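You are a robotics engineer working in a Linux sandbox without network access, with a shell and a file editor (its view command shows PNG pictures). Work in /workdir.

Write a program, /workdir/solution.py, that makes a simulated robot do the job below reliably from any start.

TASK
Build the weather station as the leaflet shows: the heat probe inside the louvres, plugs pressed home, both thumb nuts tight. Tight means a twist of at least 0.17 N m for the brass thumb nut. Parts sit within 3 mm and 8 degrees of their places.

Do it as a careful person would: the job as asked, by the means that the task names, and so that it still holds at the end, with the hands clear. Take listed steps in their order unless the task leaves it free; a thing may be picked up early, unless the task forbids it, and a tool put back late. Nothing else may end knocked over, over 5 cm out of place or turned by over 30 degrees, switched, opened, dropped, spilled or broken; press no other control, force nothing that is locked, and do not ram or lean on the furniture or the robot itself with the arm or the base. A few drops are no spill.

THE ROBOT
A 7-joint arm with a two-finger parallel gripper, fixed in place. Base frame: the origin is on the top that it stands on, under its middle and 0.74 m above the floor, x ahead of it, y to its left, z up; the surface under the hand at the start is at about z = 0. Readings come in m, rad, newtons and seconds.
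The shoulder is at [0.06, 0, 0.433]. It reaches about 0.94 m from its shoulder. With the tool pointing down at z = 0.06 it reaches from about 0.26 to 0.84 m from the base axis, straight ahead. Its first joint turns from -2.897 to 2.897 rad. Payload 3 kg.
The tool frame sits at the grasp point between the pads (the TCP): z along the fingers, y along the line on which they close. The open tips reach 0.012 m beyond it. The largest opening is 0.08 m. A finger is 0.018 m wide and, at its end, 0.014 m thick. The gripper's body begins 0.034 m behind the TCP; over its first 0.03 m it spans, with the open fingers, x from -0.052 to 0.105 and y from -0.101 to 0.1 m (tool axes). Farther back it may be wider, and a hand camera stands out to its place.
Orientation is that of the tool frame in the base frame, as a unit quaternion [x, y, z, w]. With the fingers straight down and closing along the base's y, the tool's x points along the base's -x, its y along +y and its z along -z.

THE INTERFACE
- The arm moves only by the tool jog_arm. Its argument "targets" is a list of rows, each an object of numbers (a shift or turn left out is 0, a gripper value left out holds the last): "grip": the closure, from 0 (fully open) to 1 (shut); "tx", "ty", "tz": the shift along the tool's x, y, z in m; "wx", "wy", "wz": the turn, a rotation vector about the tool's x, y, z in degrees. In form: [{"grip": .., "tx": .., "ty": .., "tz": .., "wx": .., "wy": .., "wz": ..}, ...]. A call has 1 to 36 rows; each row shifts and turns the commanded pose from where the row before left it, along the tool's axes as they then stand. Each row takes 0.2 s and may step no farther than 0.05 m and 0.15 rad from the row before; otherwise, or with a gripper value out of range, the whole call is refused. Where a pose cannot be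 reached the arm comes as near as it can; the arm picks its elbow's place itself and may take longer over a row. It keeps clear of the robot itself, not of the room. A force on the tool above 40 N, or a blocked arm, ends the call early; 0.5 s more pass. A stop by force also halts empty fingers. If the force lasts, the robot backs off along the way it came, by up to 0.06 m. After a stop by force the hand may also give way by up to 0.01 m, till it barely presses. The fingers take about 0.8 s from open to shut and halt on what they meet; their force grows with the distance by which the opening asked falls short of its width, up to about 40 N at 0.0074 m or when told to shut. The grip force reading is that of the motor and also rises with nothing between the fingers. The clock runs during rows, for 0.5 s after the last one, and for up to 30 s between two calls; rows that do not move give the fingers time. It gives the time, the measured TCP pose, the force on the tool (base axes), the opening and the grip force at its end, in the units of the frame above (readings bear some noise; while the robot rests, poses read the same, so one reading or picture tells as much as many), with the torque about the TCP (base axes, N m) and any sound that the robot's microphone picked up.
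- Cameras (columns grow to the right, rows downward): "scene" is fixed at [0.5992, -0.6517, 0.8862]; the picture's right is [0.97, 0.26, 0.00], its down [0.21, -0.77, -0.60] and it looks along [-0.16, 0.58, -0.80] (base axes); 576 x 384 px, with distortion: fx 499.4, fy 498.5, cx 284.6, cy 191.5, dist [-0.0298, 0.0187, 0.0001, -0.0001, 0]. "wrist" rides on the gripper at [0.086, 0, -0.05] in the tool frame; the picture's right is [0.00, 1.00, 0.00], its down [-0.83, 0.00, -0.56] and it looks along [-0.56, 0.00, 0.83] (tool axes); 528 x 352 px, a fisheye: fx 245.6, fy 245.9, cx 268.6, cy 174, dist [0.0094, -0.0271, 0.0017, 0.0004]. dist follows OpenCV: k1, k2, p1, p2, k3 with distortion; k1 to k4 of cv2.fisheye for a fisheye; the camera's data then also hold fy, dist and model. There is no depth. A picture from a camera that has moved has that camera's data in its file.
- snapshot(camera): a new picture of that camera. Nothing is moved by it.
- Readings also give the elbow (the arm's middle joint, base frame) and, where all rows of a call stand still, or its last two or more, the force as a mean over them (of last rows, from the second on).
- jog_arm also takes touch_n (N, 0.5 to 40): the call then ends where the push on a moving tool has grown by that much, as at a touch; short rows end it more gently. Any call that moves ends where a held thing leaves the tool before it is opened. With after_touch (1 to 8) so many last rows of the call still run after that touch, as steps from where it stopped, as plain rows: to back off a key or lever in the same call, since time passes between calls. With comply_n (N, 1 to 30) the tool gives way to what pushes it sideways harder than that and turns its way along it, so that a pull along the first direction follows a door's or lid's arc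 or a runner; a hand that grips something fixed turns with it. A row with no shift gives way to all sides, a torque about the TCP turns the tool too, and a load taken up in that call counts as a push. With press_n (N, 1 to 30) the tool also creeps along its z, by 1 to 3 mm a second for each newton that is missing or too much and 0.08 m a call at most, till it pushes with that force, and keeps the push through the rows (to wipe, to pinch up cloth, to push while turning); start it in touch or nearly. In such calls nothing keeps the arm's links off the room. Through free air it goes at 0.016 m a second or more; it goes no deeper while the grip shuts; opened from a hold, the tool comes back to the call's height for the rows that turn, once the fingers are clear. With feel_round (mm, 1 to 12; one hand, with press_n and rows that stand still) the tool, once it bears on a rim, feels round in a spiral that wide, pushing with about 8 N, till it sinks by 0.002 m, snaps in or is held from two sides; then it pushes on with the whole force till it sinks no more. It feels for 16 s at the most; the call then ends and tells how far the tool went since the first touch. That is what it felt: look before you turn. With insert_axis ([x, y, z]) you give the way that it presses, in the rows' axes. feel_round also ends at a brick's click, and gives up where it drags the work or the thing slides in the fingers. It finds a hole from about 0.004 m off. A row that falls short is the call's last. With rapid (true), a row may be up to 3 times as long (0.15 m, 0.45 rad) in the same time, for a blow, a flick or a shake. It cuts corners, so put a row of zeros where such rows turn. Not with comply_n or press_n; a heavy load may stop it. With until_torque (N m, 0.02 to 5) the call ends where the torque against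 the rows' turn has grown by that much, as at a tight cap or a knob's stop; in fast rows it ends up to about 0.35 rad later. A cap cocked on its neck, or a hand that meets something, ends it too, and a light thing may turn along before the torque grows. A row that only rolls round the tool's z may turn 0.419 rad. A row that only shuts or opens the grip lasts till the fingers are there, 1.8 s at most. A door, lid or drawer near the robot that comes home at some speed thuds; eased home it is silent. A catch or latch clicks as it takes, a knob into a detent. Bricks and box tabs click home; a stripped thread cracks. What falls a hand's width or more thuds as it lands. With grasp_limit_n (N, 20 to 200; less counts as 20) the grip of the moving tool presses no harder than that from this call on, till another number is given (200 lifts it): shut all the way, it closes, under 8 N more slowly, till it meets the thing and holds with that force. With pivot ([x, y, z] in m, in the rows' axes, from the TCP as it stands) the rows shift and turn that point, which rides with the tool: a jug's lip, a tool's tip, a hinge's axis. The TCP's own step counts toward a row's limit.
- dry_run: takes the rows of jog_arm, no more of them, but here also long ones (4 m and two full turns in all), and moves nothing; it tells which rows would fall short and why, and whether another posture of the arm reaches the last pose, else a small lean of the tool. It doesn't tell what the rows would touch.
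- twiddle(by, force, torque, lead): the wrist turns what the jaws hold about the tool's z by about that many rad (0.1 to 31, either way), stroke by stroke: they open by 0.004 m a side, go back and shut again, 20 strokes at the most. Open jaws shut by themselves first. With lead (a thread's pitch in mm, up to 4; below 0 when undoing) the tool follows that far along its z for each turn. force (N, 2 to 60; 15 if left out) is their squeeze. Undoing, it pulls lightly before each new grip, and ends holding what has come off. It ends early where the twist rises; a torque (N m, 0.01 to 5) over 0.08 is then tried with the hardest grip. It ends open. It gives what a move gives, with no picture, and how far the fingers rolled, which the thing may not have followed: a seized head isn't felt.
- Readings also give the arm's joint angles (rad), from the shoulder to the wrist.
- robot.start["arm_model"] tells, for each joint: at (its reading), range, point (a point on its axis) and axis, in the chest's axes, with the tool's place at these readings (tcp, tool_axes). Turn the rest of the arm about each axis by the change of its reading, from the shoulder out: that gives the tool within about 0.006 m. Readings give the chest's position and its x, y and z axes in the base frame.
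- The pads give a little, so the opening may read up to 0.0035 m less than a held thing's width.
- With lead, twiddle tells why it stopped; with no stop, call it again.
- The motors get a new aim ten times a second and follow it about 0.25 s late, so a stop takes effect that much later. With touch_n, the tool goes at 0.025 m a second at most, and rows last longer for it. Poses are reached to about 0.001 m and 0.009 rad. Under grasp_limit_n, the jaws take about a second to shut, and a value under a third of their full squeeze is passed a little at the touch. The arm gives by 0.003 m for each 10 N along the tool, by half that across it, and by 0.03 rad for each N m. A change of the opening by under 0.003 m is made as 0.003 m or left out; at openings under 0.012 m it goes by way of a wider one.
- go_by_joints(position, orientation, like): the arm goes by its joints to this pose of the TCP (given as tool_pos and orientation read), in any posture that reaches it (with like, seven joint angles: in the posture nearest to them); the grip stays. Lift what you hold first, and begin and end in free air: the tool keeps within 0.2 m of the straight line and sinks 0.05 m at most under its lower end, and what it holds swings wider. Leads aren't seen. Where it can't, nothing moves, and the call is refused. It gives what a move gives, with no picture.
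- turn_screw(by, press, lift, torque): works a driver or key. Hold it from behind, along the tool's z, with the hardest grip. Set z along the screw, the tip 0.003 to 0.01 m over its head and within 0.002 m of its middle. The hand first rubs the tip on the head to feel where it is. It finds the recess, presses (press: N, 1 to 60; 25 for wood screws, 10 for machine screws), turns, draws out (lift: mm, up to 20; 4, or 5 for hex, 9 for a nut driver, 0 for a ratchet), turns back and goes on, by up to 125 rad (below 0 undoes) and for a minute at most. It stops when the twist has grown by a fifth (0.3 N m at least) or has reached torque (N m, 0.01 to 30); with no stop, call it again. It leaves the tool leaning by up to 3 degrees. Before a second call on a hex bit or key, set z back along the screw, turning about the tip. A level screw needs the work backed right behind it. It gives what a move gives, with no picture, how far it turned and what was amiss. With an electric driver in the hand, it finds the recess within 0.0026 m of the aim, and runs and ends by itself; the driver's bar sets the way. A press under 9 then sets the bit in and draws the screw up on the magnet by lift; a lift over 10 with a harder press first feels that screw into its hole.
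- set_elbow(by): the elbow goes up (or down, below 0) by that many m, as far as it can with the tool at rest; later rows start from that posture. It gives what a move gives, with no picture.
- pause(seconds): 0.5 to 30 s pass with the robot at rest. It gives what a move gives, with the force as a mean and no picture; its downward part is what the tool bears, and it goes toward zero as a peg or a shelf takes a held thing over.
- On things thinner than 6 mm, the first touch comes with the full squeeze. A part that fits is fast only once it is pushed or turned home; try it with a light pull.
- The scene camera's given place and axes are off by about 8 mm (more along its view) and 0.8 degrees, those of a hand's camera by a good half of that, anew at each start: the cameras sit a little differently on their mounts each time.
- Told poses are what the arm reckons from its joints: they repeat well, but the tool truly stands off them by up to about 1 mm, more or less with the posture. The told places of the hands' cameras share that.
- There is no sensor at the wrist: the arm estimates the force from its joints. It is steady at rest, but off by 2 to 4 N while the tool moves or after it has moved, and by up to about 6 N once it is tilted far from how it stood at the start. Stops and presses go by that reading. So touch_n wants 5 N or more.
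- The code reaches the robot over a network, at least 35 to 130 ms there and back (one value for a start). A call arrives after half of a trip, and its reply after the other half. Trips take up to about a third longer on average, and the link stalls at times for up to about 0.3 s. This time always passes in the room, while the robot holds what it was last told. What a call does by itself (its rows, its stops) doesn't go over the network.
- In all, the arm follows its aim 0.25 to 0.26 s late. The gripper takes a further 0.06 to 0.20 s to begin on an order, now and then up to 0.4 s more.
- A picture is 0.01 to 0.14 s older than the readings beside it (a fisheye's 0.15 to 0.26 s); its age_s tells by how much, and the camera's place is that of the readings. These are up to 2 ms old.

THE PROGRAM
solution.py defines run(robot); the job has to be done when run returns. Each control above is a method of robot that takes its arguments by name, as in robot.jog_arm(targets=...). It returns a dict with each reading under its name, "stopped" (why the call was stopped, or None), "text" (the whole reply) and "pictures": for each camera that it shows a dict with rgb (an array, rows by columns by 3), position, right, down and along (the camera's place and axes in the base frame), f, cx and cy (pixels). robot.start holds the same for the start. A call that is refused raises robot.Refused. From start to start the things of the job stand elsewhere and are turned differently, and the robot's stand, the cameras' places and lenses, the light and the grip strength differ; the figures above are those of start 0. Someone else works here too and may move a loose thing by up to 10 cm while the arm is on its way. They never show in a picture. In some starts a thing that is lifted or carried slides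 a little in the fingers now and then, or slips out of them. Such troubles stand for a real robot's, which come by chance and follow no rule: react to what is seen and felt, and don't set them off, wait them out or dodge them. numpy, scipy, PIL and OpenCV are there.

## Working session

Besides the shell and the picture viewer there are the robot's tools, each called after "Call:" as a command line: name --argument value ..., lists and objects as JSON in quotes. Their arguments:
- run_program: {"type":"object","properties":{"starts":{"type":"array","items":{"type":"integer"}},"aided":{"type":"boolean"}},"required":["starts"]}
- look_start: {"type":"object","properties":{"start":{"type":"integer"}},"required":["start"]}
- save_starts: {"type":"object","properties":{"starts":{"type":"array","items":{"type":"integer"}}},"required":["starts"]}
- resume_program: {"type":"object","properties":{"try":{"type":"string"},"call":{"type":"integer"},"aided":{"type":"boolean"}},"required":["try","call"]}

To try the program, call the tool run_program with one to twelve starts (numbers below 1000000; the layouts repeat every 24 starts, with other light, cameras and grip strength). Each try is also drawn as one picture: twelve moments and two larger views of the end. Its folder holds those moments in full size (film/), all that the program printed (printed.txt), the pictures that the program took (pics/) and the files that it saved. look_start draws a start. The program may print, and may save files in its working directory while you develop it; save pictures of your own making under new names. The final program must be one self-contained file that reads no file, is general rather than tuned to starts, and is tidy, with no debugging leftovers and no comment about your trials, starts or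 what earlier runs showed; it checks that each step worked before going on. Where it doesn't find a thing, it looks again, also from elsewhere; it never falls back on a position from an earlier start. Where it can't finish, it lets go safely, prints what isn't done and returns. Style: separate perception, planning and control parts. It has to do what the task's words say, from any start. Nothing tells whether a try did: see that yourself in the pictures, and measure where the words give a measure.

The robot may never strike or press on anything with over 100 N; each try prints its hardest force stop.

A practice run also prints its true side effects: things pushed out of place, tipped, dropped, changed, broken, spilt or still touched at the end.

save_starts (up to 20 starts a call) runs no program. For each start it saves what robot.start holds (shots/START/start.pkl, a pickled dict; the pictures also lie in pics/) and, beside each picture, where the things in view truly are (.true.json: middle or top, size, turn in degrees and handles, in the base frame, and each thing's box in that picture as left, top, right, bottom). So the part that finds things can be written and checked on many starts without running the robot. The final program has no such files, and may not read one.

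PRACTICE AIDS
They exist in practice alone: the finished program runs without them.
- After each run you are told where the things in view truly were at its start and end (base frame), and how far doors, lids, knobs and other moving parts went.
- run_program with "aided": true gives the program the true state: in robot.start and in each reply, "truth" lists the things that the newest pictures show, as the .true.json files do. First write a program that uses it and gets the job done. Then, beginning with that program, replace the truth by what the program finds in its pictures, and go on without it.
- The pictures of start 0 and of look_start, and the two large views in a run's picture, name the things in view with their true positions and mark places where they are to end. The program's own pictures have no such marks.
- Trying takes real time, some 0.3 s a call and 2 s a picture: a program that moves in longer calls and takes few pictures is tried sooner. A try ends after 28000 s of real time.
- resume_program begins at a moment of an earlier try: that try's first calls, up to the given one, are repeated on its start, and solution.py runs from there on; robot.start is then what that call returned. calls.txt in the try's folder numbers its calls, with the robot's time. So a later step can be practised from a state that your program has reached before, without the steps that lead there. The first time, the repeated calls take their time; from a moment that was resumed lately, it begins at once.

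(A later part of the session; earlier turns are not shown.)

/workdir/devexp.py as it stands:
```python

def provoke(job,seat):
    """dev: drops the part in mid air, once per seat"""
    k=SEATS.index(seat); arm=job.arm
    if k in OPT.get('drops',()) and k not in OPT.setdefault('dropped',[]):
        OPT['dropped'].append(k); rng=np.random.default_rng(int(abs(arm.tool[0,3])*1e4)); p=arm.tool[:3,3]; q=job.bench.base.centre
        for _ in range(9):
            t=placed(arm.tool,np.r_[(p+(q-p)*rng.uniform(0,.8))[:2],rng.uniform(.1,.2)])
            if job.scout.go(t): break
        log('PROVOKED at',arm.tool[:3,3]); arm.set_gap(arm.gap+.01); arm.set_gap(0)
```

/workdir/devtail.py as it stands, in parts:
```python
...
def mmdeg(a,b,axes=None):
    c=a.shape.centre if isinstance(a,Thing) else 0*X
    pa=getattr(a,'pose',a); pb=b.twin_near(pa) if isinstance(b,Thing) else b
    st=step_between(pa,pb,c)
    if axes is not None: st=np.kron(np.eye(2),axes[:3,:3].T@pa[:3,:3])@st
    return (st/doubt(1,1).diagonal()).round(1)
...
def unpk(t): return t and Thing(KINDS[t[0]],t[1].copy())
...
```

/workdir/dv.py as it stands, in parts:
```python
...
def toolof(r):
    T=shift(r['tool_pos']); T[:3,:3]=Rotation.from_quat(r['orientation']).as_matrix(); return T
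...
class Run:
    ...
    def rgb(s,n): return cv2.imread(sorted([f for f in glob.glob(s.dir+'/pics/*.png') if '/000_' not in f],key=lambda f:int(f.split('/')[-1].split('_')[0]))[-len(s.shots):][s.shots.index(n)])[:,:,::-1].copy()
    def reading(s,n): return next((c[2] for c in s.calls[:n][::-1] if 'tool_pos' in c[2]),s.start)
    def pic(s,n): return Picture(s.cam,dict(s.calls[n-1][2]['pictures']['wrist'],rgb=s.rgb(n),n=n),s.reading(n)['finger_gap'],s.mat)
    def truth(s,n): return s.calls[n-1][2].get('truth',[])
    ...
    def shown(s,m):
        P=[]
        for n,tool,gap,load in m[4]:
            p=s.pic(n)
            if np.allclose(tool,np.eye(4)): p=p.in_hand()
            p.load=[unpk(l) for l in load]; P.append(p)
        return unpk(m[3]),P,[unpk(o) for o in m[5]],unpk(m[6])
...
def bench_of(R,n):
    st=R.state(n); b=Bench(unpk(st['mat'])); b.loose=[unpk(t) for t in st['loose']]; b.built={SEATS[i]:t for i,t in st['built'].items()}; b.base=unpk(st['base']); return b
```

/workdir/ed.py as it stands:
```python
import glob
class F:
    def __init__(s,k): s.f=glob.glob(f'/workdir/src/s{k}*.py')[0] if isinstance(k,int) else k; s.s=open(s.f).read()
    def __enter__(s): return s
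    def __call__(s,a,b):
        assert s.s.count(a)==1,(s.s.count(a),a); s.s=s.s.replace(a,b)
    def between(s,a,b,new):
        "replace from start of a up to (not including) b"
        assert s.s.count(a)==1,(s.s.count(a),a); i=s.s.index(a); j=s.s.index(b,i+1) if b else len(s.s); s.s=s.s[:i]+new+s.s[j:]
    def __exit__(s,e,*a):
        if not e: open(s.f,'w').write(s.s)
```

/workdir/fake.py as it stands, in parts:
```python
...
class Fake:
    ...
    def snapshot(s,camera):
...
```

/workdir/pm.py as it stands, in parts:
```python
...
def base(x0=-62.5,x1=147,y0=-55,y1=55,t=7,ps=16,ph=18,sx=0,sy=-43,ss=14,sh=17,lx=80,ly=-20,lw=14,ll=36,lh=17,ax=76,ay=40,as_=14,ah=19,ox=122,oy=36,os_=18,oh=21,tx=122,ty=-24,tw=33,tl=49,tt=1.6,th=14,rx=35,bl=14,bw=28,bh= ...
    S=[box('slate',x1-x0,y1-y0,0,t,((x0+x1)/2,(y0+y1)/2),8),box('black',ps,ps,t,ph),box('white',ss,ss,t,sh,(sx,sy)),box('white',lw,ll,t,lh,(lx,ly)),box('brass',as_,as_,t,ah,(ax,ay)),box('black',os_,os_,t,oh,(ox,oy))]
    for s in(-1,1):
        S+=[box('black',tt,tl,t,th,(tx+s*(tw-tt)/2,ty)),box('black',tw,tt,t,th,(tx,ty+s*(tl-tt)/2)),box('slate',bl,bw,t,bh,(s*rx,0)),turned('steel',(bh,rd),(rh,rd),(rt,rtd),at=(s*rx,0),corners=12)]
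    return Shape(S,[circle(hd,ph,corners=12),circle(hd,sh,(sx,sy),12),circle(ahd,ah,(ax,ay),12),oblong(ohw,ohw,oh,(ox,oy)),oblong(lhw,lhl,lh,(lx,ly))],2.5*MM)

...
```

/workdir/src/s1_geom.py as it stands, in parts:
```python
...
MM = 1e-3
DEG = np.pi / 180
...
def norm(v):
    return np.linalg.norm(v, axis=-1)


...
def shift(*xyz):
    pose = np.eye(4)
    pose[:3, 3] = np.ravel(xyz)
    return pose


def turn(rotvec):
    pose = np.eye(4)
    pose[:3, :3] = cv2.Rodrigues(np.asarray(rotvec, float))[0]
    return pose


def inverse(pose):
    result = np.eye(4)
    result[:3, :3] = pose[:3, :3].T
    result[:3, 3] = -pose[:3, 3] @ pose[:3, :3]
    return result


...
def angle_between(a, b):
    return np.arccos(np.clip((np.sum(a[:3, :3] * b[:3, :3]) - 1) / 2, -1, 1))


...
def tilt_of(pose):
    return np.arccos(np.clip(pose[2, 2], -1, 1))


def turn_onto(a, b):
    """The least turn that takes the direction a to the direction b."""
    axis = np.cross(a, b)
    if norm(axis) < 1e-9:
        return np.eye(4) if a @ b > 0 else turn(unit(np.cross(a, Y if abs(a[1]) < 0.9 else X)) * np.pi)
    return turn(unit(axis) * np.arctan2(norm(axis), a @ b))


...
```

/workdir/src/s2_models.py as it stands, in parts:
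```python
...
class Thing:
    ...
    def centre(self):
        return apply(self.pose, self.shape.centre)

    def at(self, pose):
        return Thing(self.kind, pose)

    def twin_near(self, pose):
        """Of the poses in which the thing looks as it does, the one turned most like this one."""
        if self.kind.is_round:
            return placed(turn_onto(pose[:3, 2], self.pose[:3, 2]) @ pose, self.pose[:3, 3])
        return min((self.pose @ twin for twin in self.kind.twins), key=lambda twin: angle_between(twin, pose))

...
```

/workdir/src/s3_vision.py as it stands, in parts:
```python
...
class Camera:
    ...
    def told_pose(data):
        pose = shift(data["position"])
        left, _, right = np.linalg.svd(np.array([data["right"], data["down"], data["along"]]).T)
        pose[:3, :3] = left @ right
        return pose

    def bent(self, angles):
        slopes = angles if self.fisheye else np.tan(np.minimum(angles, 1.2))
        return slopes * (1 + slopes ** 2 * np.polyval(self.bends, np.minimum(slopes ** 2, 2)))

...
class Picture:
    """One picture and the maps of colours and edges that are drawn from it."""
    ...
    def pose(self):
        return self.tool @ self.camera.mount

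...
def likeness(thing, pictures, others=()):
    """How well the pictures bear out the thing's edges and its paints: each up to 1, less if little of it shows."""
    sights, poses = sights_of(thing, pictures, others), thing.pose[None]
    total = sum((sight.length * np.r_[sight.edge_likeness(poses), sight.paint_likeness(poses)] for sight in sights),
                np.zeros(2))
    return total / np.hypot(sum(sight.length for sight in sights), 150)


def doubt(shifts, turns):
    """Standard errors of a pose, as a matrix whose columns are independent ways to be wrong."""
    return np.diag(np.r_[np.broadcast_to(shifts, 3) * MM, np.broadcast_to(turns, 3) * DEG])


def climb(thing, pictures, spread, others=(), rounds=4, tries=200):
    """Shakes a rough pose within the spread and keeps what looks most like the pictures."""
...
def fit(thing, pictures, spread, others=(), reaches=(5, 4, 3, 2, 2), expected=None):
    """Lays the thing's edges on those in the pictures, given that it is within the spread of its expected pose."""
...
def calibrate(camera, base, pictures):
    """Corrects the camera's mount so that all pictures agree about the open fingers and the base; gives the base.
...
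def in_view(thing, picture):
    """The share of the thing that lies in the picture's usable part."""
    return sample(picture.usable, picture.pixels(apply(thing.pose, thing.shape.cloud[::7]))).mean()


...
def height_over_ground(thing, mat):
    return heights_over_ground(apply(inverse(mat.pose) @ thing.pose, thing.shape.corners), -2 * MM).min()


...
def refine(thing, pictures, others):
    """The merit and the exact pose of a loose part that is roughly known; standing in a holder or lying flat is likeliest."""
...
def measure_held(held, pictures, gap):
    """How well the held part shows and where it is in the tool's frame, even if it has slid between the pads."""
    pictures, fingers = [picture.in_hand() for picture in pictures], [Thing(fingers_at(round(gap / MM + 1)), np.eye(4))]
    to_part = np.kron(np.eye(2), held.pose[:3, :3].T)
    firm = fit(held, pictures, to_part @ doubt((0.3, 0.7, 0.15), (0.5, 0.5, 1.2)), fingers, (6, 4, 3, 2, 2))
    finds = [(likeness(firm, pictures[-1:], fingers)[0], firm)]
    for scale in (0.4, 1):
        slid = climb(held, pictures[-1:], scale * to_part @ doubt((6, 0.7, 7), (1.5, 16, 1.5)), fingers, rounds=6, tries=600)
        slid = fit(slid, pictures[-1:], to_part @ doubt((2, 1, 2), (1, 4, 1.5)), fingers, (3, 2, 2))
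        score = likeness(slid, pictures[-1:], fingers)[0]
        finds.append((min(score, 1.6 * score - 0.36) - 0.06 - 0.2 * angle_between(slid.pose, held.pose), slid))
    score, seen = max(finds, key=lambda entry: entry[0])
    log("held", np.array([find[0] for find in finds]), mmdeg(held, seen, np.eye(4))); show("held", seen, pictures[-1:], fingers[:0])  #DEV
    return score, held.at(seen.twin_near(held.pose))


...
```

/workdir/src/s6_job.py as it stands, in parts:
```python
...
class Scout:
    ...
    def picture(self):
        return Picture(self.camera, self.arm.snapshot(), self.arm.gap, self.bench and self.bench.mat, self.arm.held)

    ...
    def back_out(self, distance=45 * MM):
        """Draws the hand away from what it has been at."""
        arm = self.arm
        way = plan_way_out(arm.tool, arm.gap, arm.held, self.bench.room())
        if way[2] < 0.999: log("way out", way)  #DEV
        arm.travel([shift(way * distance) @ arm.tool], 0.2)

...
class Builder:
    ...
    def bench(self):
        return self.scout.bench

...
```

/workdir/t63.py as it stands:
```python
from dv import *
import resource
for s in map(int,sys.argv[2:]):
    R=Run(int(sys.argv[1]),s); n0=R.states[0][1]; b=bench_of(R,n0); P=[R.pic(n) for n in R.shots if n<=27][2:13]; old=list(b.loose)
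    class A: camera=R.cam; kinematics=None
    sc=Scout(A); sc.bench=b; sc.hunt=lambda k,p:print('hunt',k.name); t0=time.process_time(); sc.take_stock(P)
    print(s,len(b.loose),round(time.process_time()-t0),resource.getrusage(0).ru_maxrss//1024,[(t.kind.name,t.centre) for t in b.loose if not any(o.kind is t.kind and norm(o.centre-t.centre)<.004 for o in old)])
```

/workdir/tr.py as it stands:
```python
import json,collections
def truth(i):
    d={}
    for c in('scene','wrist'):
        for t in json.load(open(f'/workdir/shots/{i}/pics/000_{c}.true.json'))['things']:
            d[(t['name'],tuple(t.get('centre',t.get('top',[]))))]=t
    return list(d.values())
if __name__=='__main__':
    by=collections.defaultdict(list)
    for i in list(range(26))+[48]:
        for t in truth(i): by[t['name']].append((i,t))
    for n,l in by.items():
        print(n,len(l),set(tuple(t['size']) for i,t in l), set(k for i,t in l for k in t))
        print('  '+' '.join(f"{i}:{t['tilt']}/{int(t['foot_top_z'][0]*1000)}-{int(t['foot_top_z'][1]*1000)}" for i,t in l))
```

View /workdir/v/a.png

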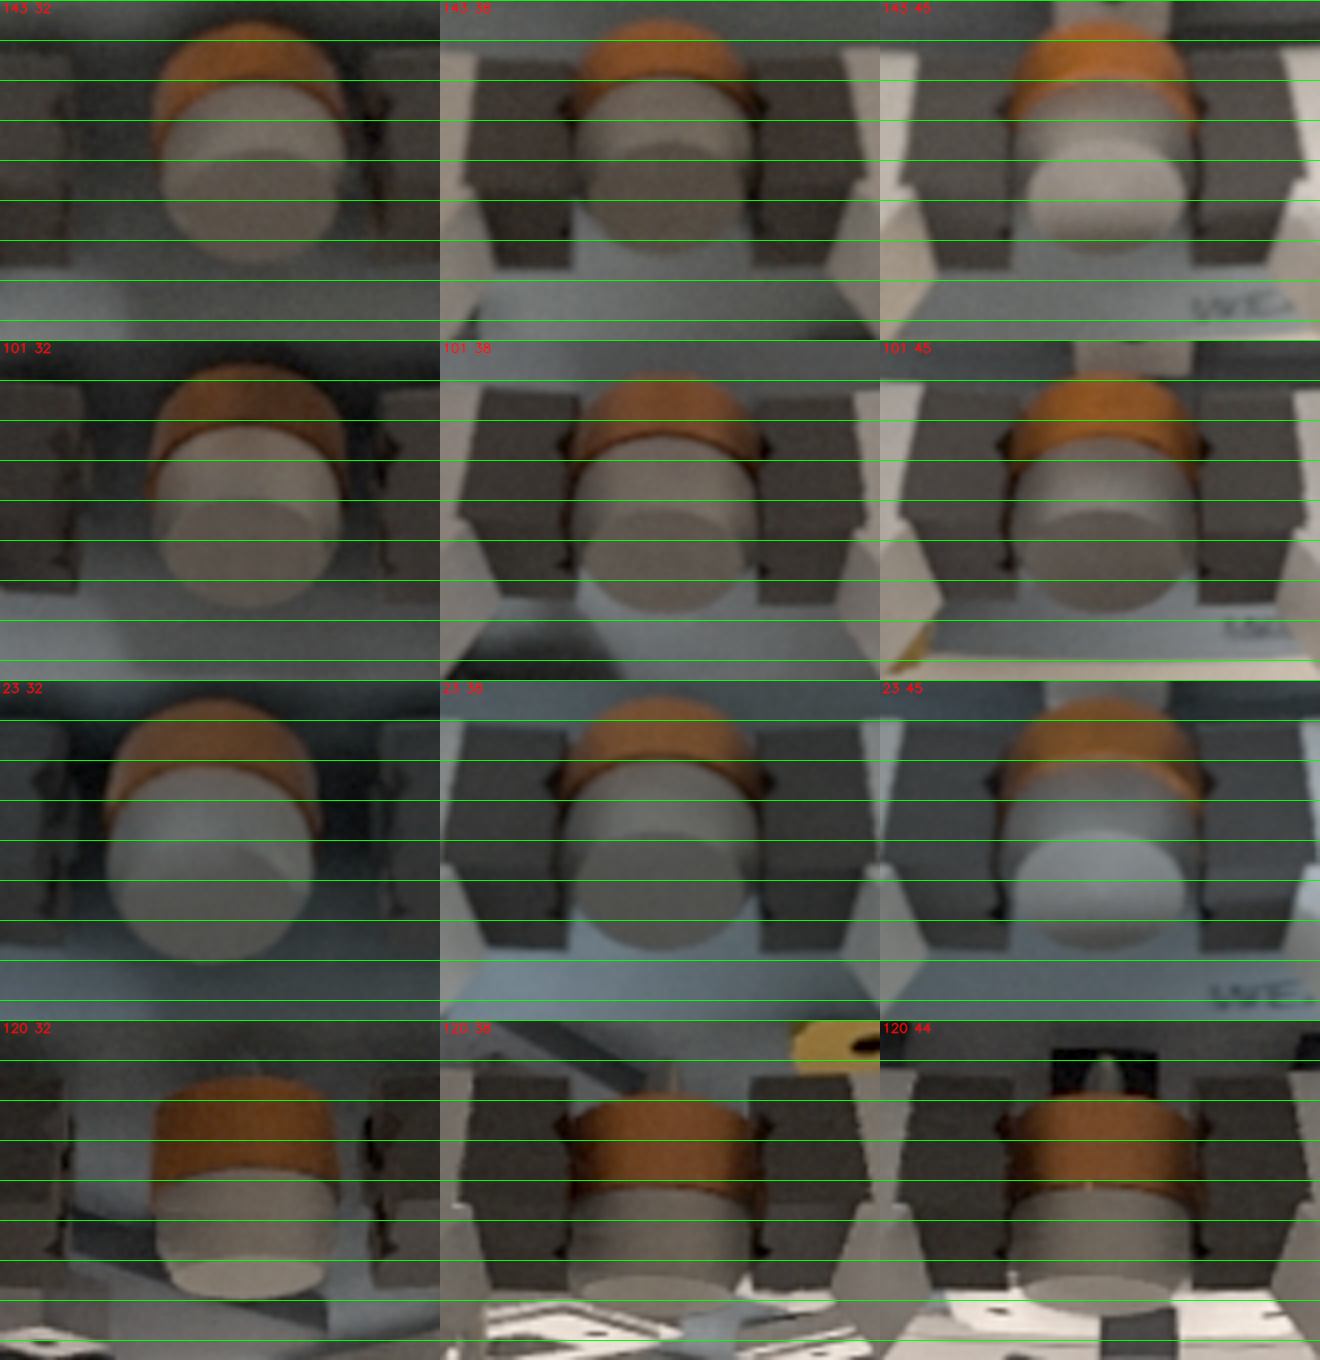

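```bash
cd /workdir && sed -n 59,76p src/s3_vision.py; sed -n 99,121p src/s3_vision.py; python - <<'E'
from dv import *
for r,s in ((20,143),(19,101),(18,23),(19,120)):
    R=Run(r,s)
    for n in R.shots:
        if 20<n<55: print(s,n,mmdeg(toolof(R.reading(n)),R.pic(n).tool), R.calls[n-1][2]['pictures']['wrist']['position'], R.calls[n-1][2]['pictures']['wrist']['along'])
R=Run(20,143)
for n in range(30,38): print(n,mmdeg(toolof(R.reading(31)),toolof(R.reading(n))))
E
```

```text
class Camera:
    """The wrist camera's lens and where it sits on the tool."""

    def __init__(self, data, tool):
        self.size = np.array(data["rgb"].shape[1::-1])
        self.focus, self.middle = np.float32([data["f"], data["fy"]]), np.float32([data["cx"], data["cy"]])
        self.fisheye = data["model"] == "fisheye"
        self.bends = np.float32(data["dist"])[[3, 2, 1, 0] if self.fisheye else [4, 1, 0]]
        self.told_mount = self.mount = inverse(tool) @ self.told_pose(data)
        self.gains = np.ones(3, np.float32)

    @staticmethod
    def told_pose(data):
        pose = shift(data["position"])
        left, _, right = np.linalg.svd(np.array([data["right"], data["down"], data["along"]]).T)
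        pose[:3, :3] = left @ right
        return pose

class Picture:
    """One picture and the maps of colours and edges that are drawn from it."""

    def __init__(self, camera, data, gap, mat=None, held=None):
        self.camera, self.data, self.rgb, self.gap, self.mat = camera, data, data["rgb"], gap, mat
        self.tool = camera.told_pose(data) @ inverse(camera.told_mount)
        self.load = [held.at(self.tool @ held.pose)] if held else []
        self.paint_maps = {}

    def renewed(self, mat):
        """The picture as it is read with the camera's latest data and with the mat in this place."""
        return Picture(self.camera, self.data, self.gap, mat)

    def in_hand(self):
        """The picture in the tool's frame, where the fingers and what they hold stand still."""
        picture = self.renewed(self.mat.at(inverse(self.tool) @ self.mat.pose))
        picture.tool, picture.usable = np.eye(4), self.camera.field
        return picture

    @property
    def pose(self):
        return self.tool @ self.camera.mount

143 21 [-1.4  0.3  0.3 -0.   0.1  0. ] [0.43 0.16 0.22] [ 0.4   0.5  -0.77]
143 23 [-3.2 -1.1 -0.6 -0.2 -0.1  0.1] [0.58 0.23 0.26] [-0.23  0.25 -0.94]
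143 25 [-1.9 -2.9 -0.2 -0.1 -0.1  0.1] [0.64 0.33 0.24] [-0.52 -0.2  -0.83]
143 27 [-2.5 -2.6 -0.7 -0.1 -0.1  0.1] [0.81 0.21 0.15] [-0.25 -0.04 -0.97]
143 29 [-2.6 -2.7 -0.7 -0.1 -0.2 -0. ] [0.87 0.24 0.14] [-0.25 -0.03 -0.97]
143 32 [-2.7 -2.4 -0.7 -0.1 -0.   0. ] [0.88 0.25 0.1 ] [-0.24 -0.03 -0.97]
143 38 [-2.6 -2.8 -0.8 -0.1 -0.1  0. ] [0.88 0.25 0.14] [-0.24 -0.03 -0.97]
143 41 [ 0.  -2.7  0.2 -0.  -0.1  0.1] [0.51 0.25 0.18] [ 0.01 -0.27 -0.96]
143 43 [-0.6 -2.5  0.4 -0.1 -0.2  0.1] [0.48 0.31 0.16] [ 0.01 -0.27 -0.96]
143 45 [-0.4 -2.4  0.3  0.1 -0.1  0.1] [0.48 0.3  0.13] [-0.   -0.27 -0.96]
143 51 [-0.3 -2.4  0.3  0.  -0.   0. ] [0.47 0.3  0.12] [ 0.01 -0.26 -0.97]
143 54 [-0.5 -2.4  0.6  0.  -0.2  0.1] [0.48 0.3  0.13] [ 0.02 -0.25 -0.97]
101 21 [-1.3  1.3  0.   0.1 -0.1  0. ] [0.39 0.16 0.22] [ 0.37  0.52 -0.77]
101 23 [-3.  -0.2 -0.3  0.1 -0.  -0. ] [0.54 0.23 0.26] [-0.24  0.25 -0.94]
101 25 [-1.8 -1.9  0.   0.2  0.   0. ] [0.6  0.34 0.24] [-0.51 -0.23 -0.83]
101 27 [-2.6 -1.4 -0.8  0.2  0.1  0. ] [0.78 0.19 0.15] [-0.23  0.04 -0.97]
101 29 [-3.1 -1.6 -0.6  0.1 -0.  -0.1] [0.85 0.21 0.14] [-0.24  0.03 -0.97]
101 32 [-2.9 -1.3 -0.5  0.2 -0.   0. ] [0.86 0.21 0.1 ] [-0.24  0.04 -0.97]
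101 38 [-3.3 -1.3 -0.4  0.1  0.1  0.1] [0.86 0.21 0.14] [-0.24  0.04 -0.97]
101 41 [-0.7 -1.9  0.3  0.1  0.  -0. ] [0.46 0.25 0.17] [ 0.02 -0.28 -0.96]
101 43 [-0.7 -2.   0.3  0.   0.  -0.1] [0.43 0.31 0.16] [ 0.02 -0.28 -0.96]
101 45 [-0.6 -1.8 -0.   0.1 -0.1 -0.1] [0.43 0.31 0.13] [ 0.02 -0.29 -0.96]
101 54 [-0.9 -1.3  0.7  0.2  0.  -0.1] [0.69 0.17 0.16] [-0.07  0.07 -1.  ]
23 21 [ 0.5  1.5 -0.1  0.1  0.  -0.1] [0.43 0.16 0.22] [ 0.41  0.5  -0.76]
23 23 [-1.1  2.5 -0.3  0.2  0.  -0.1] [0.58 0.21 0.26] [-0.23  0.26 -0.94]
23 25 [-2.6  1.3  0.3  0.2  0.1 -0. ] [0.65 0.32 0.24] [-0.52 -0.2  -0.83]
23 27 [-2.7  1.9 -0.1  0.2  0.2 -0.1] [0.81 0.2  0.15] [-0.24 -0.04 -0.97]
23 29 [-2.7  1.4  0.2  0.1 -0.  -0. ] [0.87 0.24 0.14] [-0.24 -0.04 -0.97]
23 32 [-2.8  1.7 -0.5  0.1  0.  -0. ] [0.88 0.24 0.1 ] [-0.24 -0.04 -0.97]
23 38 [-2.5  1.8 -0.2  0.1  0.1  0. ] [0.88 0.24 0.14] [-0.24 -0.04 -0.97]
23 41 [-2.2 -0.2  0.   0.   0.1 -0.1] [0.51 0.24 0.17] [-0.01 -0.25 -0.97]
23 43 [-2.2 -0.   0.   0.1  0.  -0.1] [0.48 0.3  0.16] [-0.01 -0.25 -0.97]
23 45 [-2.2  0.2  0.1  0.1  0.1 -0.1] [0.48 0.3  0.13] [-0.   -0.25 -0.97]
23 51 [-2.6 -0.2 -0.2  0.1  0.  -0. ] [0.48 0.29 0.11] [ 0.01 -0.23 -0.97]
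120 21 [-0.2  0.  -0.3 -0.1  0.   0. ] [ 0.4  -0.08  0.27] [ 0.27  0.06 -0.96]
120 23 [-0.1 -1.8 -0.  -0.1 -0.   0. ] [ 0.46 -0.15  0.27] [-0.01  0.34 -0.94]
120 25 [ 2.1 -1.9  0.1  0.  -0.1 -0. ] [ 0.59 -0.11  0.24] [-0.53  0.18 -0.83]
120 27 [ 0.3 -2.1  0.4 -0.1  0.  -0.1] [ 0.36 -0.17  0.14] [-0.05  0.7  -0.71]
120 29 [ 0.6 -2.1  0.5 -0.1  0.   0. ] [ 0.39 -0.22  0.1 ] [-0.05  0.7  -0.71]
120 32 [ 0.6 -1.9  0.5 -0.1  0.1  0.1] [ 0.39 -0.21  0.06] [-0.05  0.69 -0.72]
120 38 [ 0.4 -1.9  0.6 -0.   0.1 -0. ] [ 0.39 -0.21  0.09] [-0.05  0.69 -0.72]
120 40 [-0.3 -0.7  0.5 -0.   0.   0.1] [ 0.36 -0.06  0.19] [ 0.5   0.47 -0.72]
120 42 [-0.  -0.7  0.6 -0.   0.1  0. ] [ 0.34 -0.13  0.12] [ 0.5   0.47 -0.73]
120 44 [ 0.2 -1.   0.3 -0.1  0.  -0.1] [ 0.34 -0.13  0.09] [ 0.51  0.48 -0.72]
120 50 [-0.4 -0.9  0.6 -0.1  0.   0. ] [ 0.34 -0.13  0.07] [ 0.52  0.47 -0.71]
30 [  0.3  -0.  -28.2   0.    0.    0. ]
31 [0. 0. 0. 0. 0. 0.]
32 [0. 0. 0. 0. 0. 0.]
33 [ 0.   0.  -0.1  0.   0.   0. ]
34 [ 0.3  1.  -0.1  0.   0.   0. ]
35 [ 0.3 -0.1 -0.8  0.   0.   0. ]
36 [ 0.4 -0.1 -0.9  0.   0.   0. ]
37 [ 13.1   0.3 -33.4   0.    0.    0. ]
```

```bash
cd /workdir; sed -n '/^def find_base/,/^def in_view/p' src/s3_vision.py; cat > t72.py <<'E'
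from dv import *
for r,s in ((20,143),(19,101),(19,120),(20,125),(19,100)):
    R=Run(r,s); A=[];B=[]
    for n in R.shots:
        T=toolof(R.reading(n)); C=R.cam.told_pose(R.calls[n-1][2]['pictures']['wrist']); A.append(np.c_[T[:3,:3],np.eye(3)]); B.append(C[:3,3]-T[:3,3])
    x=np.linalg.lstsq(np.vstack(A),np.concatenate(B),rcond=None)[0]; res=(np.vstack(A)@x-np.concatenate(B)).reshape(-1,3)/MM
    print(r,s,'e',x[3:]/MM,'res std',res.std(0),'max',np.sort(norm(res))[-4:])
    b=bench_of(R,R.states[0][1])
    for use in (0,1):
        P=[]
        for n in [n for n in R.shots if n<=25][2:]:
            p=R.pic(n); P.append(p)
            if use: p.tool=toolof(R.reading(n))
        R.cam.mount=R.cam.told_mount; base=calibrate(R.cam,b.base,P)
        D=np.array([mmdeg(base,fit(base,[p],doubt((3,3,.01),(.01,.01,1)),[],(3,2,2))) for p in P if in_view(base,p)>.7])
        print('  use',use,'mount',mmdeg(R.cam.told_mount,R.cam.mount),'z',base.pose[2,3]/MM,'like',likeness(base,P),'spread',D.std(0)[[0,1,5]])
E
python t72.py
```

```text
def find_base(mat, pictures):
    """The base, or None.  The mat's ends are often unclear, so it is looked for all along the mat."""
    bases = [climb(Thing(BASE, mat.pose @ shift(X * along) @ BASE_ON_MAT), pictures, doubt((16, 14, 3), (0.01, 0.01, 2)),
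                   rounds=3, tries=1500) for along in np.arange(-0.16, 0.17, 0.04)]
    base = max(bases, key=lambda base: likeness(base, pictures)[0])
    base = fit(climb(base, pictures, doubt(3, 0.6)), pictures, doubt(6, 1))
    return base if likeness(base, pictures)[0] > 0.35 else None


def find_pads(pictures):
    """The open fingers' pads where pictures in the tool's frame show them."""
    return fit(climb(Thing(OPEN_PADS, np.eye(4)), pictures, doubt(5, 0.3), rounds=6, tries=400), pictures, doubt(5, 0.6))


def calibrate(camera, base, pictures):
    """Corrects the camera's mount so that all pictures agree about the open fingers and the base; gives the base.

    The base is first fitted to each picture alone.  Then the mount, the base's pose and a small
    error of the arm for each picture are chosen to explain those fits.
    """
    def record(thing, picture):
        root = np.linalg.cholesky(Sight(thing, picture).equations(2)[0] + np.eye(6)).T
        return picture.tool, inverse(picture.pose) @ thing.pose, root

    def residuals(values):
        mount_step, base_step, *tool_steps = values.reshape(-1, 6)
        mount, pose = nudged(camera.told_mount, mount_step, 0 * X), nudged(base.pose, base_step, centre)
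        misses = [root @ step_between(nudged(tool, step, 0 * X) @ mount @ seen, pose, centre)
                  for (tool, seen, root), step in zip(records, tool_steps)]
        return np.concatenate(misses + [pads_root @ step_between(mount @ pads_seen, np.eye(4), OPEN_PADS.shape.centre),
                                        values / sigmas])

    pads = find_pads([picture.in_hand() for picture in pictures])
    _, pads_seen, pads_root = record(pads, pictures[0].in_hand())
    camera.mount, records, centre = shift(pads.shape.centre - pads.centre) @ camera.mount, [], base.shape.centre
    for picture in pictures:
        if in_view(base, picture) > 0.8:
            alone = fit(climb(base, [picture], doubt(4, 0.7), rounds=5), [picture], doubt(8, 2))
            if likeness(alone, [picture])[0] > 0.35:
                records.append(record(alone, picture))
    sigmas = np.concatenate([doubt(5, 0.6).diagonal(), doubt((20, 20, 1), (0.15, 0.15, 5)).diagonal()]
                            + [doubt(0.35, 0.04).diagonal()] * len(records))
    steps = least_squares(residuals, 0 * sigmas, x_scale=sigmas, loss="soft_l1", f_scale=2).x
    camera.mount = nudged(camera.told_mount, steps[:6], 0 * X)
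    return base.at(nudged(base.pose, steps[6:12], centre)) if len(records) > 3 else None


def in_view(thing, picture):
20 143 e [-1.08  1.28 -0.83] res std [0.17 0.17 0.16] max [0.58 0.58 0.59 0.65]
  use 0 mount [-4.2  2.6  0.   0.   0.2  0.5] z 7.539101793445392 like [0.54 0.09] spread [0.59 0.88 0.07]
  use 1 mount [-4.2  2.5  0.2 -0.1  0.2  0.5] z 7.811748005514193 like [0.6  0.11] spread [0.36 0.22 0.07]
19 101 e [-1.26  0.84 -0.74] res std [0.16 0.18 0.15] max [0.55 0.57 0.6  0.62]
  use 0 mount [ 3.8 -1.8  2.  -0.1  0.  -0.4] z 7.506083872454779 like [0.57 0.12] spread [0.76 0.77 0.09]
  use 1 mount [ 3.8 -1.8  2.2 -0.2 -0.  -0.5] z 7.671763198356649 like [0.63 0.14] spread [0.37 0.32 0.07]
19 120 e [ 1.25  0.95 -0.78] res std [0.16 0.17 0.16] max [0.53 0.54 0.55 0.64]
  use 0 mount [-3.9  1.8 -0.3 -0.2 -0.1 -0.3] z 7.64881054286013 like [0.57 0.2 ] spread [0.4  0.47 0.05]
  use 1 mount [-3.8  1.8 -0.4 -0.2 -0.1 -0.3] z 7.577768709507264 like [0.61 0.2 ] spread [0.21 0.14 0.12]
20 125 e [ 1.17 -0.66 -0.7 ] res std [0.17 0.17 0.16] max [0.57 0.58 0.61 0.65]
  use 0 mount [ 3.8  2.2 -2.6 -0.1 -0.2  0.1] z 7.666266204943491 like [0.59 0.05] spread [0.32 0.33 0.07]
  use 1 mount [ 3.9  2.3 -2.7  0.  -0.2  0.2] z 7.4161080017697 like [0.61 0.04] spread [0.28 0.21 0.09]
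19 100 e [ 1.46  0.02 -0.73] res std [0.16 0.16 0.17] max [0.56 0.57 0.57 0.61]
  use 0 mount [ 1.8 -1.8  2.8 -0.6  0.5 -0.3] z 7.8380783541473 like [0.59 0.1 ] spread [0.46 0.46 0.09]
  use 1 mount [ 1.9 -1.9  2.6 -0.6  0.5 -0.3] z 7.494821445457954 like [0.61 0.1 ] spread [0.25 0.2  0.07]
```

```bash
cd /workdir && grep -n "Picture(" src/*.py dev*.py dv.py fake.py t63.py; grep -n "\.data\b" src/*.py dev*.py fake.py; python - <<'E'
from ed import F
with F(3) as r:
    r.between('''        self.told_mount = self.mount = inverse(tool) @ self.told_pose(data)''','''    def bent(self''','''        pose = shift(data["position"])
        pose[:3, :3] = Rotation.from_matrix(np.transpose([data["right"], data["down"], data["along"]])).as_matrix()
        self.told_mount = self.mount = inverse(tool) @ pose
        self.gains = np.ones(3, np.float32)

''')
    r('''    """One picture and the maps of colours and edges that are drawn from it."""

    def __init__(self, camera, data, gap, mat=None, held=None):
        self.camera, self.data, self.rgb, self.gap, self.mat = camera, data, data["rgb"], gap, mat
        self.tool = camera.told_pose(data) @ inverse(camera.told_mount)
''','''    """One picture, taken with the tool in this pose, and the maps of colours and edges that are drawn from it."""

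    def __init__(self, camera, data, tool, gap, mat=None, held=None):
        self.camera, self.data, self.rgb, self.tool, self.gap, self.mat = camera, data, data["rgb"], tool, gap, mat
''')
    r("Picture(self.camera, self.data, self.gap, mat)","Picture(self.camera, self.data, self.tool, self.gap, mat)")
    r.between('''    for scale in (0.4, 1):
        slid = climb(held''','''    score, seen = max(finds, key=lambda entry: entry[0])
    log("held"''','''    for swivel, slide in ((0, 2.5), (0, 6), (-25, 1.5), (25, 1.5)):
        slid = climb(held.at(turn(Y * swivel * DEG) @ held.pose), pictures[-1:],
                     to_part @ doubt((slide, 0.5, slide), (1, 8, 1)), fingers, rounds=6, tries=400)
        slid = fit(slid, pictures[-1:], to_part @ doubt((1, 1, 1), (1, 4, 1.5)), fingers, (3, 2, 2))
        score, moved = likeness(slid, pictures[-1:], fingers)[0], norm((slid.pose @ inverse(held.pose))[:3, 3]) / MM
        oddness = 0.06 + 0.2 * angle_between(slid.pose, held.pose) + 0.015 * max(moved - 3, 0)
        finds.append((min(score, 1.6 * score - 0.36) - oddness, slid))
''')
with F(6) as r:
    r('''        return Picture(self.camera, self.arm.snapshot(), self.arm.gap, self.bench and self.bench.mat, self.arm.held)''','''        arm = self.arm
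        return Picture(self.camera, arm.snapshot(), arm.tool, arm.gap, self.bench and self.bench.mat, arm.held)''')
s=open('dv.py').read()
s=s.replace("rgb=s.rgb(n),n=n),s.reading(n)['finger_gap'],s.mat)","rgb=s.rgb(n),n=n),toolof(s.reading(n)),s.reading(n)['finger_gap'],s.mat)")
open('dv.py','w').write(s)
E
cat > t73.py <<'E'
from dv import *
import io,contextlib
kinds=sys.argv[1].split(','); LOG=[]
def log(*a): LOG.append(a)
def show(*a): pass
for d in sorted(glob.glob(f'runs/{sys.argv[2]}')):
    r,s=int(d[5:8]),int(d.split('start')[1]); R=Run(r,s); S=R.shows; h=None; out=''
    for i,m in enumerate(S[:-1]):
        if m[2] not in('AB','held') or unpk(m[3]).kind.name.split()[1] not in kinds: continue
        if m[2]=='AB' and S[i+1][2]=='held':
            if out: print(out)
            t,P,O,H=R.shown(m); t=refine(t,P,O)[1]; n=S[i+1][1]
            k=max(j for j in range(m[1],n) if R.calls[j-1][2].get('gripper_force',0)<20 and R.calls[j-1][2].get('finger_gap',1)>R.reading(n)['finger_gap']+.003); h=t.at(inverse(toolof(R.reading(k)))@t.pose)
            old=unpk(S[i+1][3]); ax=h.pose[:3,:3]@h.at(old.twin_near(h.pose)).pose[1,:3]; h=h.at(turn_onto(ax,Y)@h.pose); h.pose[1,3]+=old.centre[1]-h.centre[1]
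            out=f"{r} {s} #{n} {t.kind.name[-5:]} p{180-tilt_of(h.pose)/DEG:.0f} hz{height_over_ground(t,R.mat)/MM:.1f}"
        elif m[2]=='held' and h:
            n=m[4][-1][0]; sc,h2=measure_held(h,[R.pic(n)],R.reading(n)['finger_gap']); dd=mmdeg(h,h2,np.eye(4))[[0,2,4]]; sc=LOG[-1][1]
            out+=f" {sc[0]:.2f}/{sc[1:].max():.2f}"+(f"#{n}{dd}" if (np.abs(dd)>[.7,.7,1.5]).any() else ''); h=h2
    if out: print(out)
E
(timeout 400 python -u t73.py sniffer,aerial,probe,module '019_start*' > /tmp/a1.txt 2>&1 &); time timeout 400 python -u t73.py sniffer,aerial,probe,module '020_start*' | tr -s ' '; sleep 8; tr -s ' ' < /tmp/a1.txt
```

```text
src/s3_vision.py:110:        return Picture(self.camera, self.data, self.gap, mat)
src/s6_job.py:78:        return Picture(self.camera, self.arm.snapshot(), self.arm.gap, self.bench and self.bench.mat, self.arm.held)
dv.py:33:    cam.mount,cam.gains=c[:2]; P=[Picture(cam,pic(r),0.08) for r in L]; T=alltruth(L); F=tframe(T)
dv.py:66:    def pic(s,n): return Picture(s.cam,dict(s.calls[n-1][2]['pictures']['wrist'],rgb=s.rgb(n),n=n),s.reading(n)['finger_gap'],s.mat)
src/s3_vision.py:103:        self.camera, self.data, self.rgb, self.gap, self.mat = camera, data, data["rgb"], gap, mat
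src/s3_vision.py:110:        return Picture(self.camera, self.data, self.gap, mat)
devtail.py:47:    if REC: REC.marks.append(('show',len(REC.calls),tag,pk(thing),[(p.data.get('n',0),p.tool,p.gap,[pk(l) for l in p.load]) for p in pictures],[pk(o) for o in others],pk(also)))
held [0.45 0.33 0.28 0.33 0.34] [-0.3 0.1 -0.2 -0. -0. 0.]
held [0.43 0.32 0.32 0.33 0.33] [-0.1 0. -0.1 0. 0.3 0.]
Traceback (most recent call last):
 File "/workdir/t73.py", line 17, in <module>
 n=m[4][-1][0]; sc,h2=measure_held(h,[R.pic(n)],R.reading(n)['finger_gap']); dd=mmdeg(h,h2,np.eye(4))[[0,2,4]]; sc=LOG[-1][1]
 ~~~^^^^
IndexError: list index out of rangeTraceback (most recent call last):
  File "/workdir/t73.py", line 17, in <module>
    n=m[4][-1][0]; sc,h2=measure_held(h,[R.pic(n)],R.reading(n)['finger_gap']); dd=mmdeg(h,h2,np.eye(4))[[0,2,4]]; sc=LOG[-1][1]
                                                                                                                      ~~~^^^^
IndexError: list index out of range

real	0m2.963s
user	0m2.683s
sys	0m0.225s
```

```bash
cd /workdir && sed -i 's/^def show(\*a): pass/import dv; dv.log=log/' t73.py && (timeout 400 python -u t73.py sniffer,aerial,probe,module '019_start*' > /tmp/a1.txt 2>&1 &); cd /workdir; time timeout 400 python -u t73.py sniffer,aerial,probe,module '020_start*' | tr -s ' ' | cut -c1-260; sleep 15; tr -s ' ' < /tmp/a1.txt | cut -c1-260
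```

```text
20 124 #38 iffer p0 hz-0.8 0.45/0.34 0.52/0.40 0.45/0.33
20 124 #72 probe p39 hz1.6 0.69/0.63 0.70/0.64 0.72/0.66 0.70/0.65
20 124 #204 odule p1 hz0.1 0.67/0.62 0.68/0.65 0.65/0.58
20 124 #729 erial p20 hz1.2 0.56/0.48 0.52/0.40 0.42/0.26
20 125 #171 iffer p20 hz-1.1 0.52/0.40 0.56/0.48 0.53/0.44 0.51/0.40
20 125 #207 probe p40 hz1.0 0.69/0.63 0.73/0.66 0.74/0.68
20 125 #348 odule p10 hz-0.2 0.66/0.59 0.58/0.53 0.65/0.64
20 125 #955 erial p20 hz0.6 0.46/0.31 0.48/0.36 0.38/0.19
20 127 #37 iffer p10 hz-0.3 0.50/0.43 0.60/0.56 0.60/0.57 0.48/0.52#50[ 2.1 -2.6 2.6]
20 127 #73 probe p40 hz1.1 0.70/0.65 0.74/0.68 0.75/0.69
20 127 #204 odule p10 hz0.1 0.66/0.56 0.64/0.59 0.62/0.60
20 127 #590 erial p20 hz1.2 0.57/0.52 0.47/0.38 0.38/0.18 0.31/0.12
20 137 #36 iffer p10 hz-0.6 0.47/0.36 0.53/0.47 0.54/0.44 0.49/0.37
20 137 #73 probe p39 hz0.9 0.63/0.58 0.65/0.59 0.68/0.62 0.63/0.57
20 137 #201 odule p40 hz-0.1 0.61/0.56
20 137 #230 odule p10 hz-0.3 0.71/0.65 0.60/0.55 0.52/0.48
20 137 #773 erial p20 hz0.5 0.49/0.36 0.46/0.33 0.30/0.04
20 143 #38 iffer p20 hz-0.8 0.51/0.42 0.65/0.59 0.62/0.54 0.48/0.43 0.52/0.47 0.44/0.45#60[-10.6 2.5 -15.3] 0.66/0.55
20 143 #469 iffer p60 hz-0.0 0.32/0.19 0.34/0.30 0.41/0.38
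20 143 #751 iffer p140 hz11.0 0.29/0.09
20 143 #888 iffer p60 hz0.3 0.46/0.33 0.43/0.46#893[-12.7 9.4 -3. ]
20 143 #998 iffer p60 hz-0.1 0.36/0.29 0.37/0.41#1003[ -9.8 4.9 -14.1] 0.67/0.56
20 143 #1062 iffer p91 hz0.2 0.65/0.59
20 145 #38 iffer p10 hz-0.8 0.45/0.37 0.49/0.41 0.44/0.31 0.39/0.26
20 145 #74 probe p40 hz0.5 0.74/0.67 0.78/0.71 0.78/0.72 0.74/0.67
20 145 #194 odule p1 hz0.1 0.69/0.64 0.69/0.65 0.65/0.60
20 145 #613 erial p20 hz0.6 0.46/0.34 0.45/0.33 0.39/0.20
19 100 #38 iffer p1 hz-0.7 0.43/0.33 0.49/0.39 0.45/0.36 0.38/0.28
19 100 #74 probe p39 hz1.1 0.69/0.63 0.72/0.67 0.73/0.68
19 100 #198 odule p9 hz-0.3 0.64/0.58 0.67/0.62 0.62/0.60
19 100 #859 erial p20 hz0.5 0.55/0.50
19 100 #886 erial p121 hz2.5 0.70/0.68
19 100 #921 erial p80 hz0.2 0.39/0.20 0.38/0.20 0.28/0.16
19 100 #1045 erial p90 hz-0.0 0.51/0.43 0.45/0.30 0.41/0.25 0.35/0.19 0.35/0.35
19 100 #1091 erial p90 hz-0.1 0.49/0.37#1091[-0.4 -0.1 1.8] 0.47/0.34 0.38/0.19 0.40/0.27 0.35/0.18 0.33/0.18 0.31/0.26 0.32/0.18 0.29/0.26
19 100 #1170 erial p79 hz-0.2 0.31/0.36#1170[-0.4 -1.6 -5.4] 0.45/0.29 0.38/0.09 0.44/0.31 0.34/0.10 0.34/0.20 0.31/0.06 0.33/0.18 0.30/0.17 0.37/0.24 0.30/0.21
19 100 #1259 erial p91 hz0.3 0.44/0.48#1259[-0.7 -1.4 0.7] 0.53/0.44 0.40/0.21 0.30/0.24 0.39/0.36
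19 101 #38 iffer p19 hz-1.0 0.55/0.54#38[-0.8 -0.4 0.7] 0.60/0.57 0.59/0.56
19 101 #65 probe p40 hz1.1 0.61/0.55 0.71/0.66 0.71/0.66 0.71/0.66
19 101 #167 odule p0 hz0.2 0.73/0.69 0.71/0.66 0.66/0.60 0.60/0.52 0.70/0.64
19 104 #38 iffer p10 hz-1.3 0.56/0.47 0.59/0.52 0.57/0.50 0.55/0.46
19 104 #74 probe p40 hz0.2 0.68/0.62 0.72/0.66 0.72/0.67
19 104 #174 odule p30 hz0.1 0.32/0.47#174[-0.7 -0.3 6.4]
19 104 #202 odule p0 hz-1.0 0.68/0.61 0.72/0.66 0.69/0.63
19 104 #651 erial p20 hz0.2 0.52/0.43 0.40/0.29 0.38/0.21
19 105 #38 iffer p10 hz0.2 0.50/0.40 0.50/0.41 0.48/0.34 0.44/0.28
19 105 #75 probe p39 hz1.2 0.66/0.60 0.72/0.66 0.76/0.70 0.74/0.68
19 105 #183 odule p50 hz0.5 0.74/0.69
19 105 #212 odule p10 hz0.4 0.72/0.66 0.66/0.58 0.63/0.62
19 105 #813 erial p20 hz0.9 0.48/0.35 0.52/0.42 0.39/0.22
real	0m59.886s
user	0m58.373s
sys	0m0.843s
```

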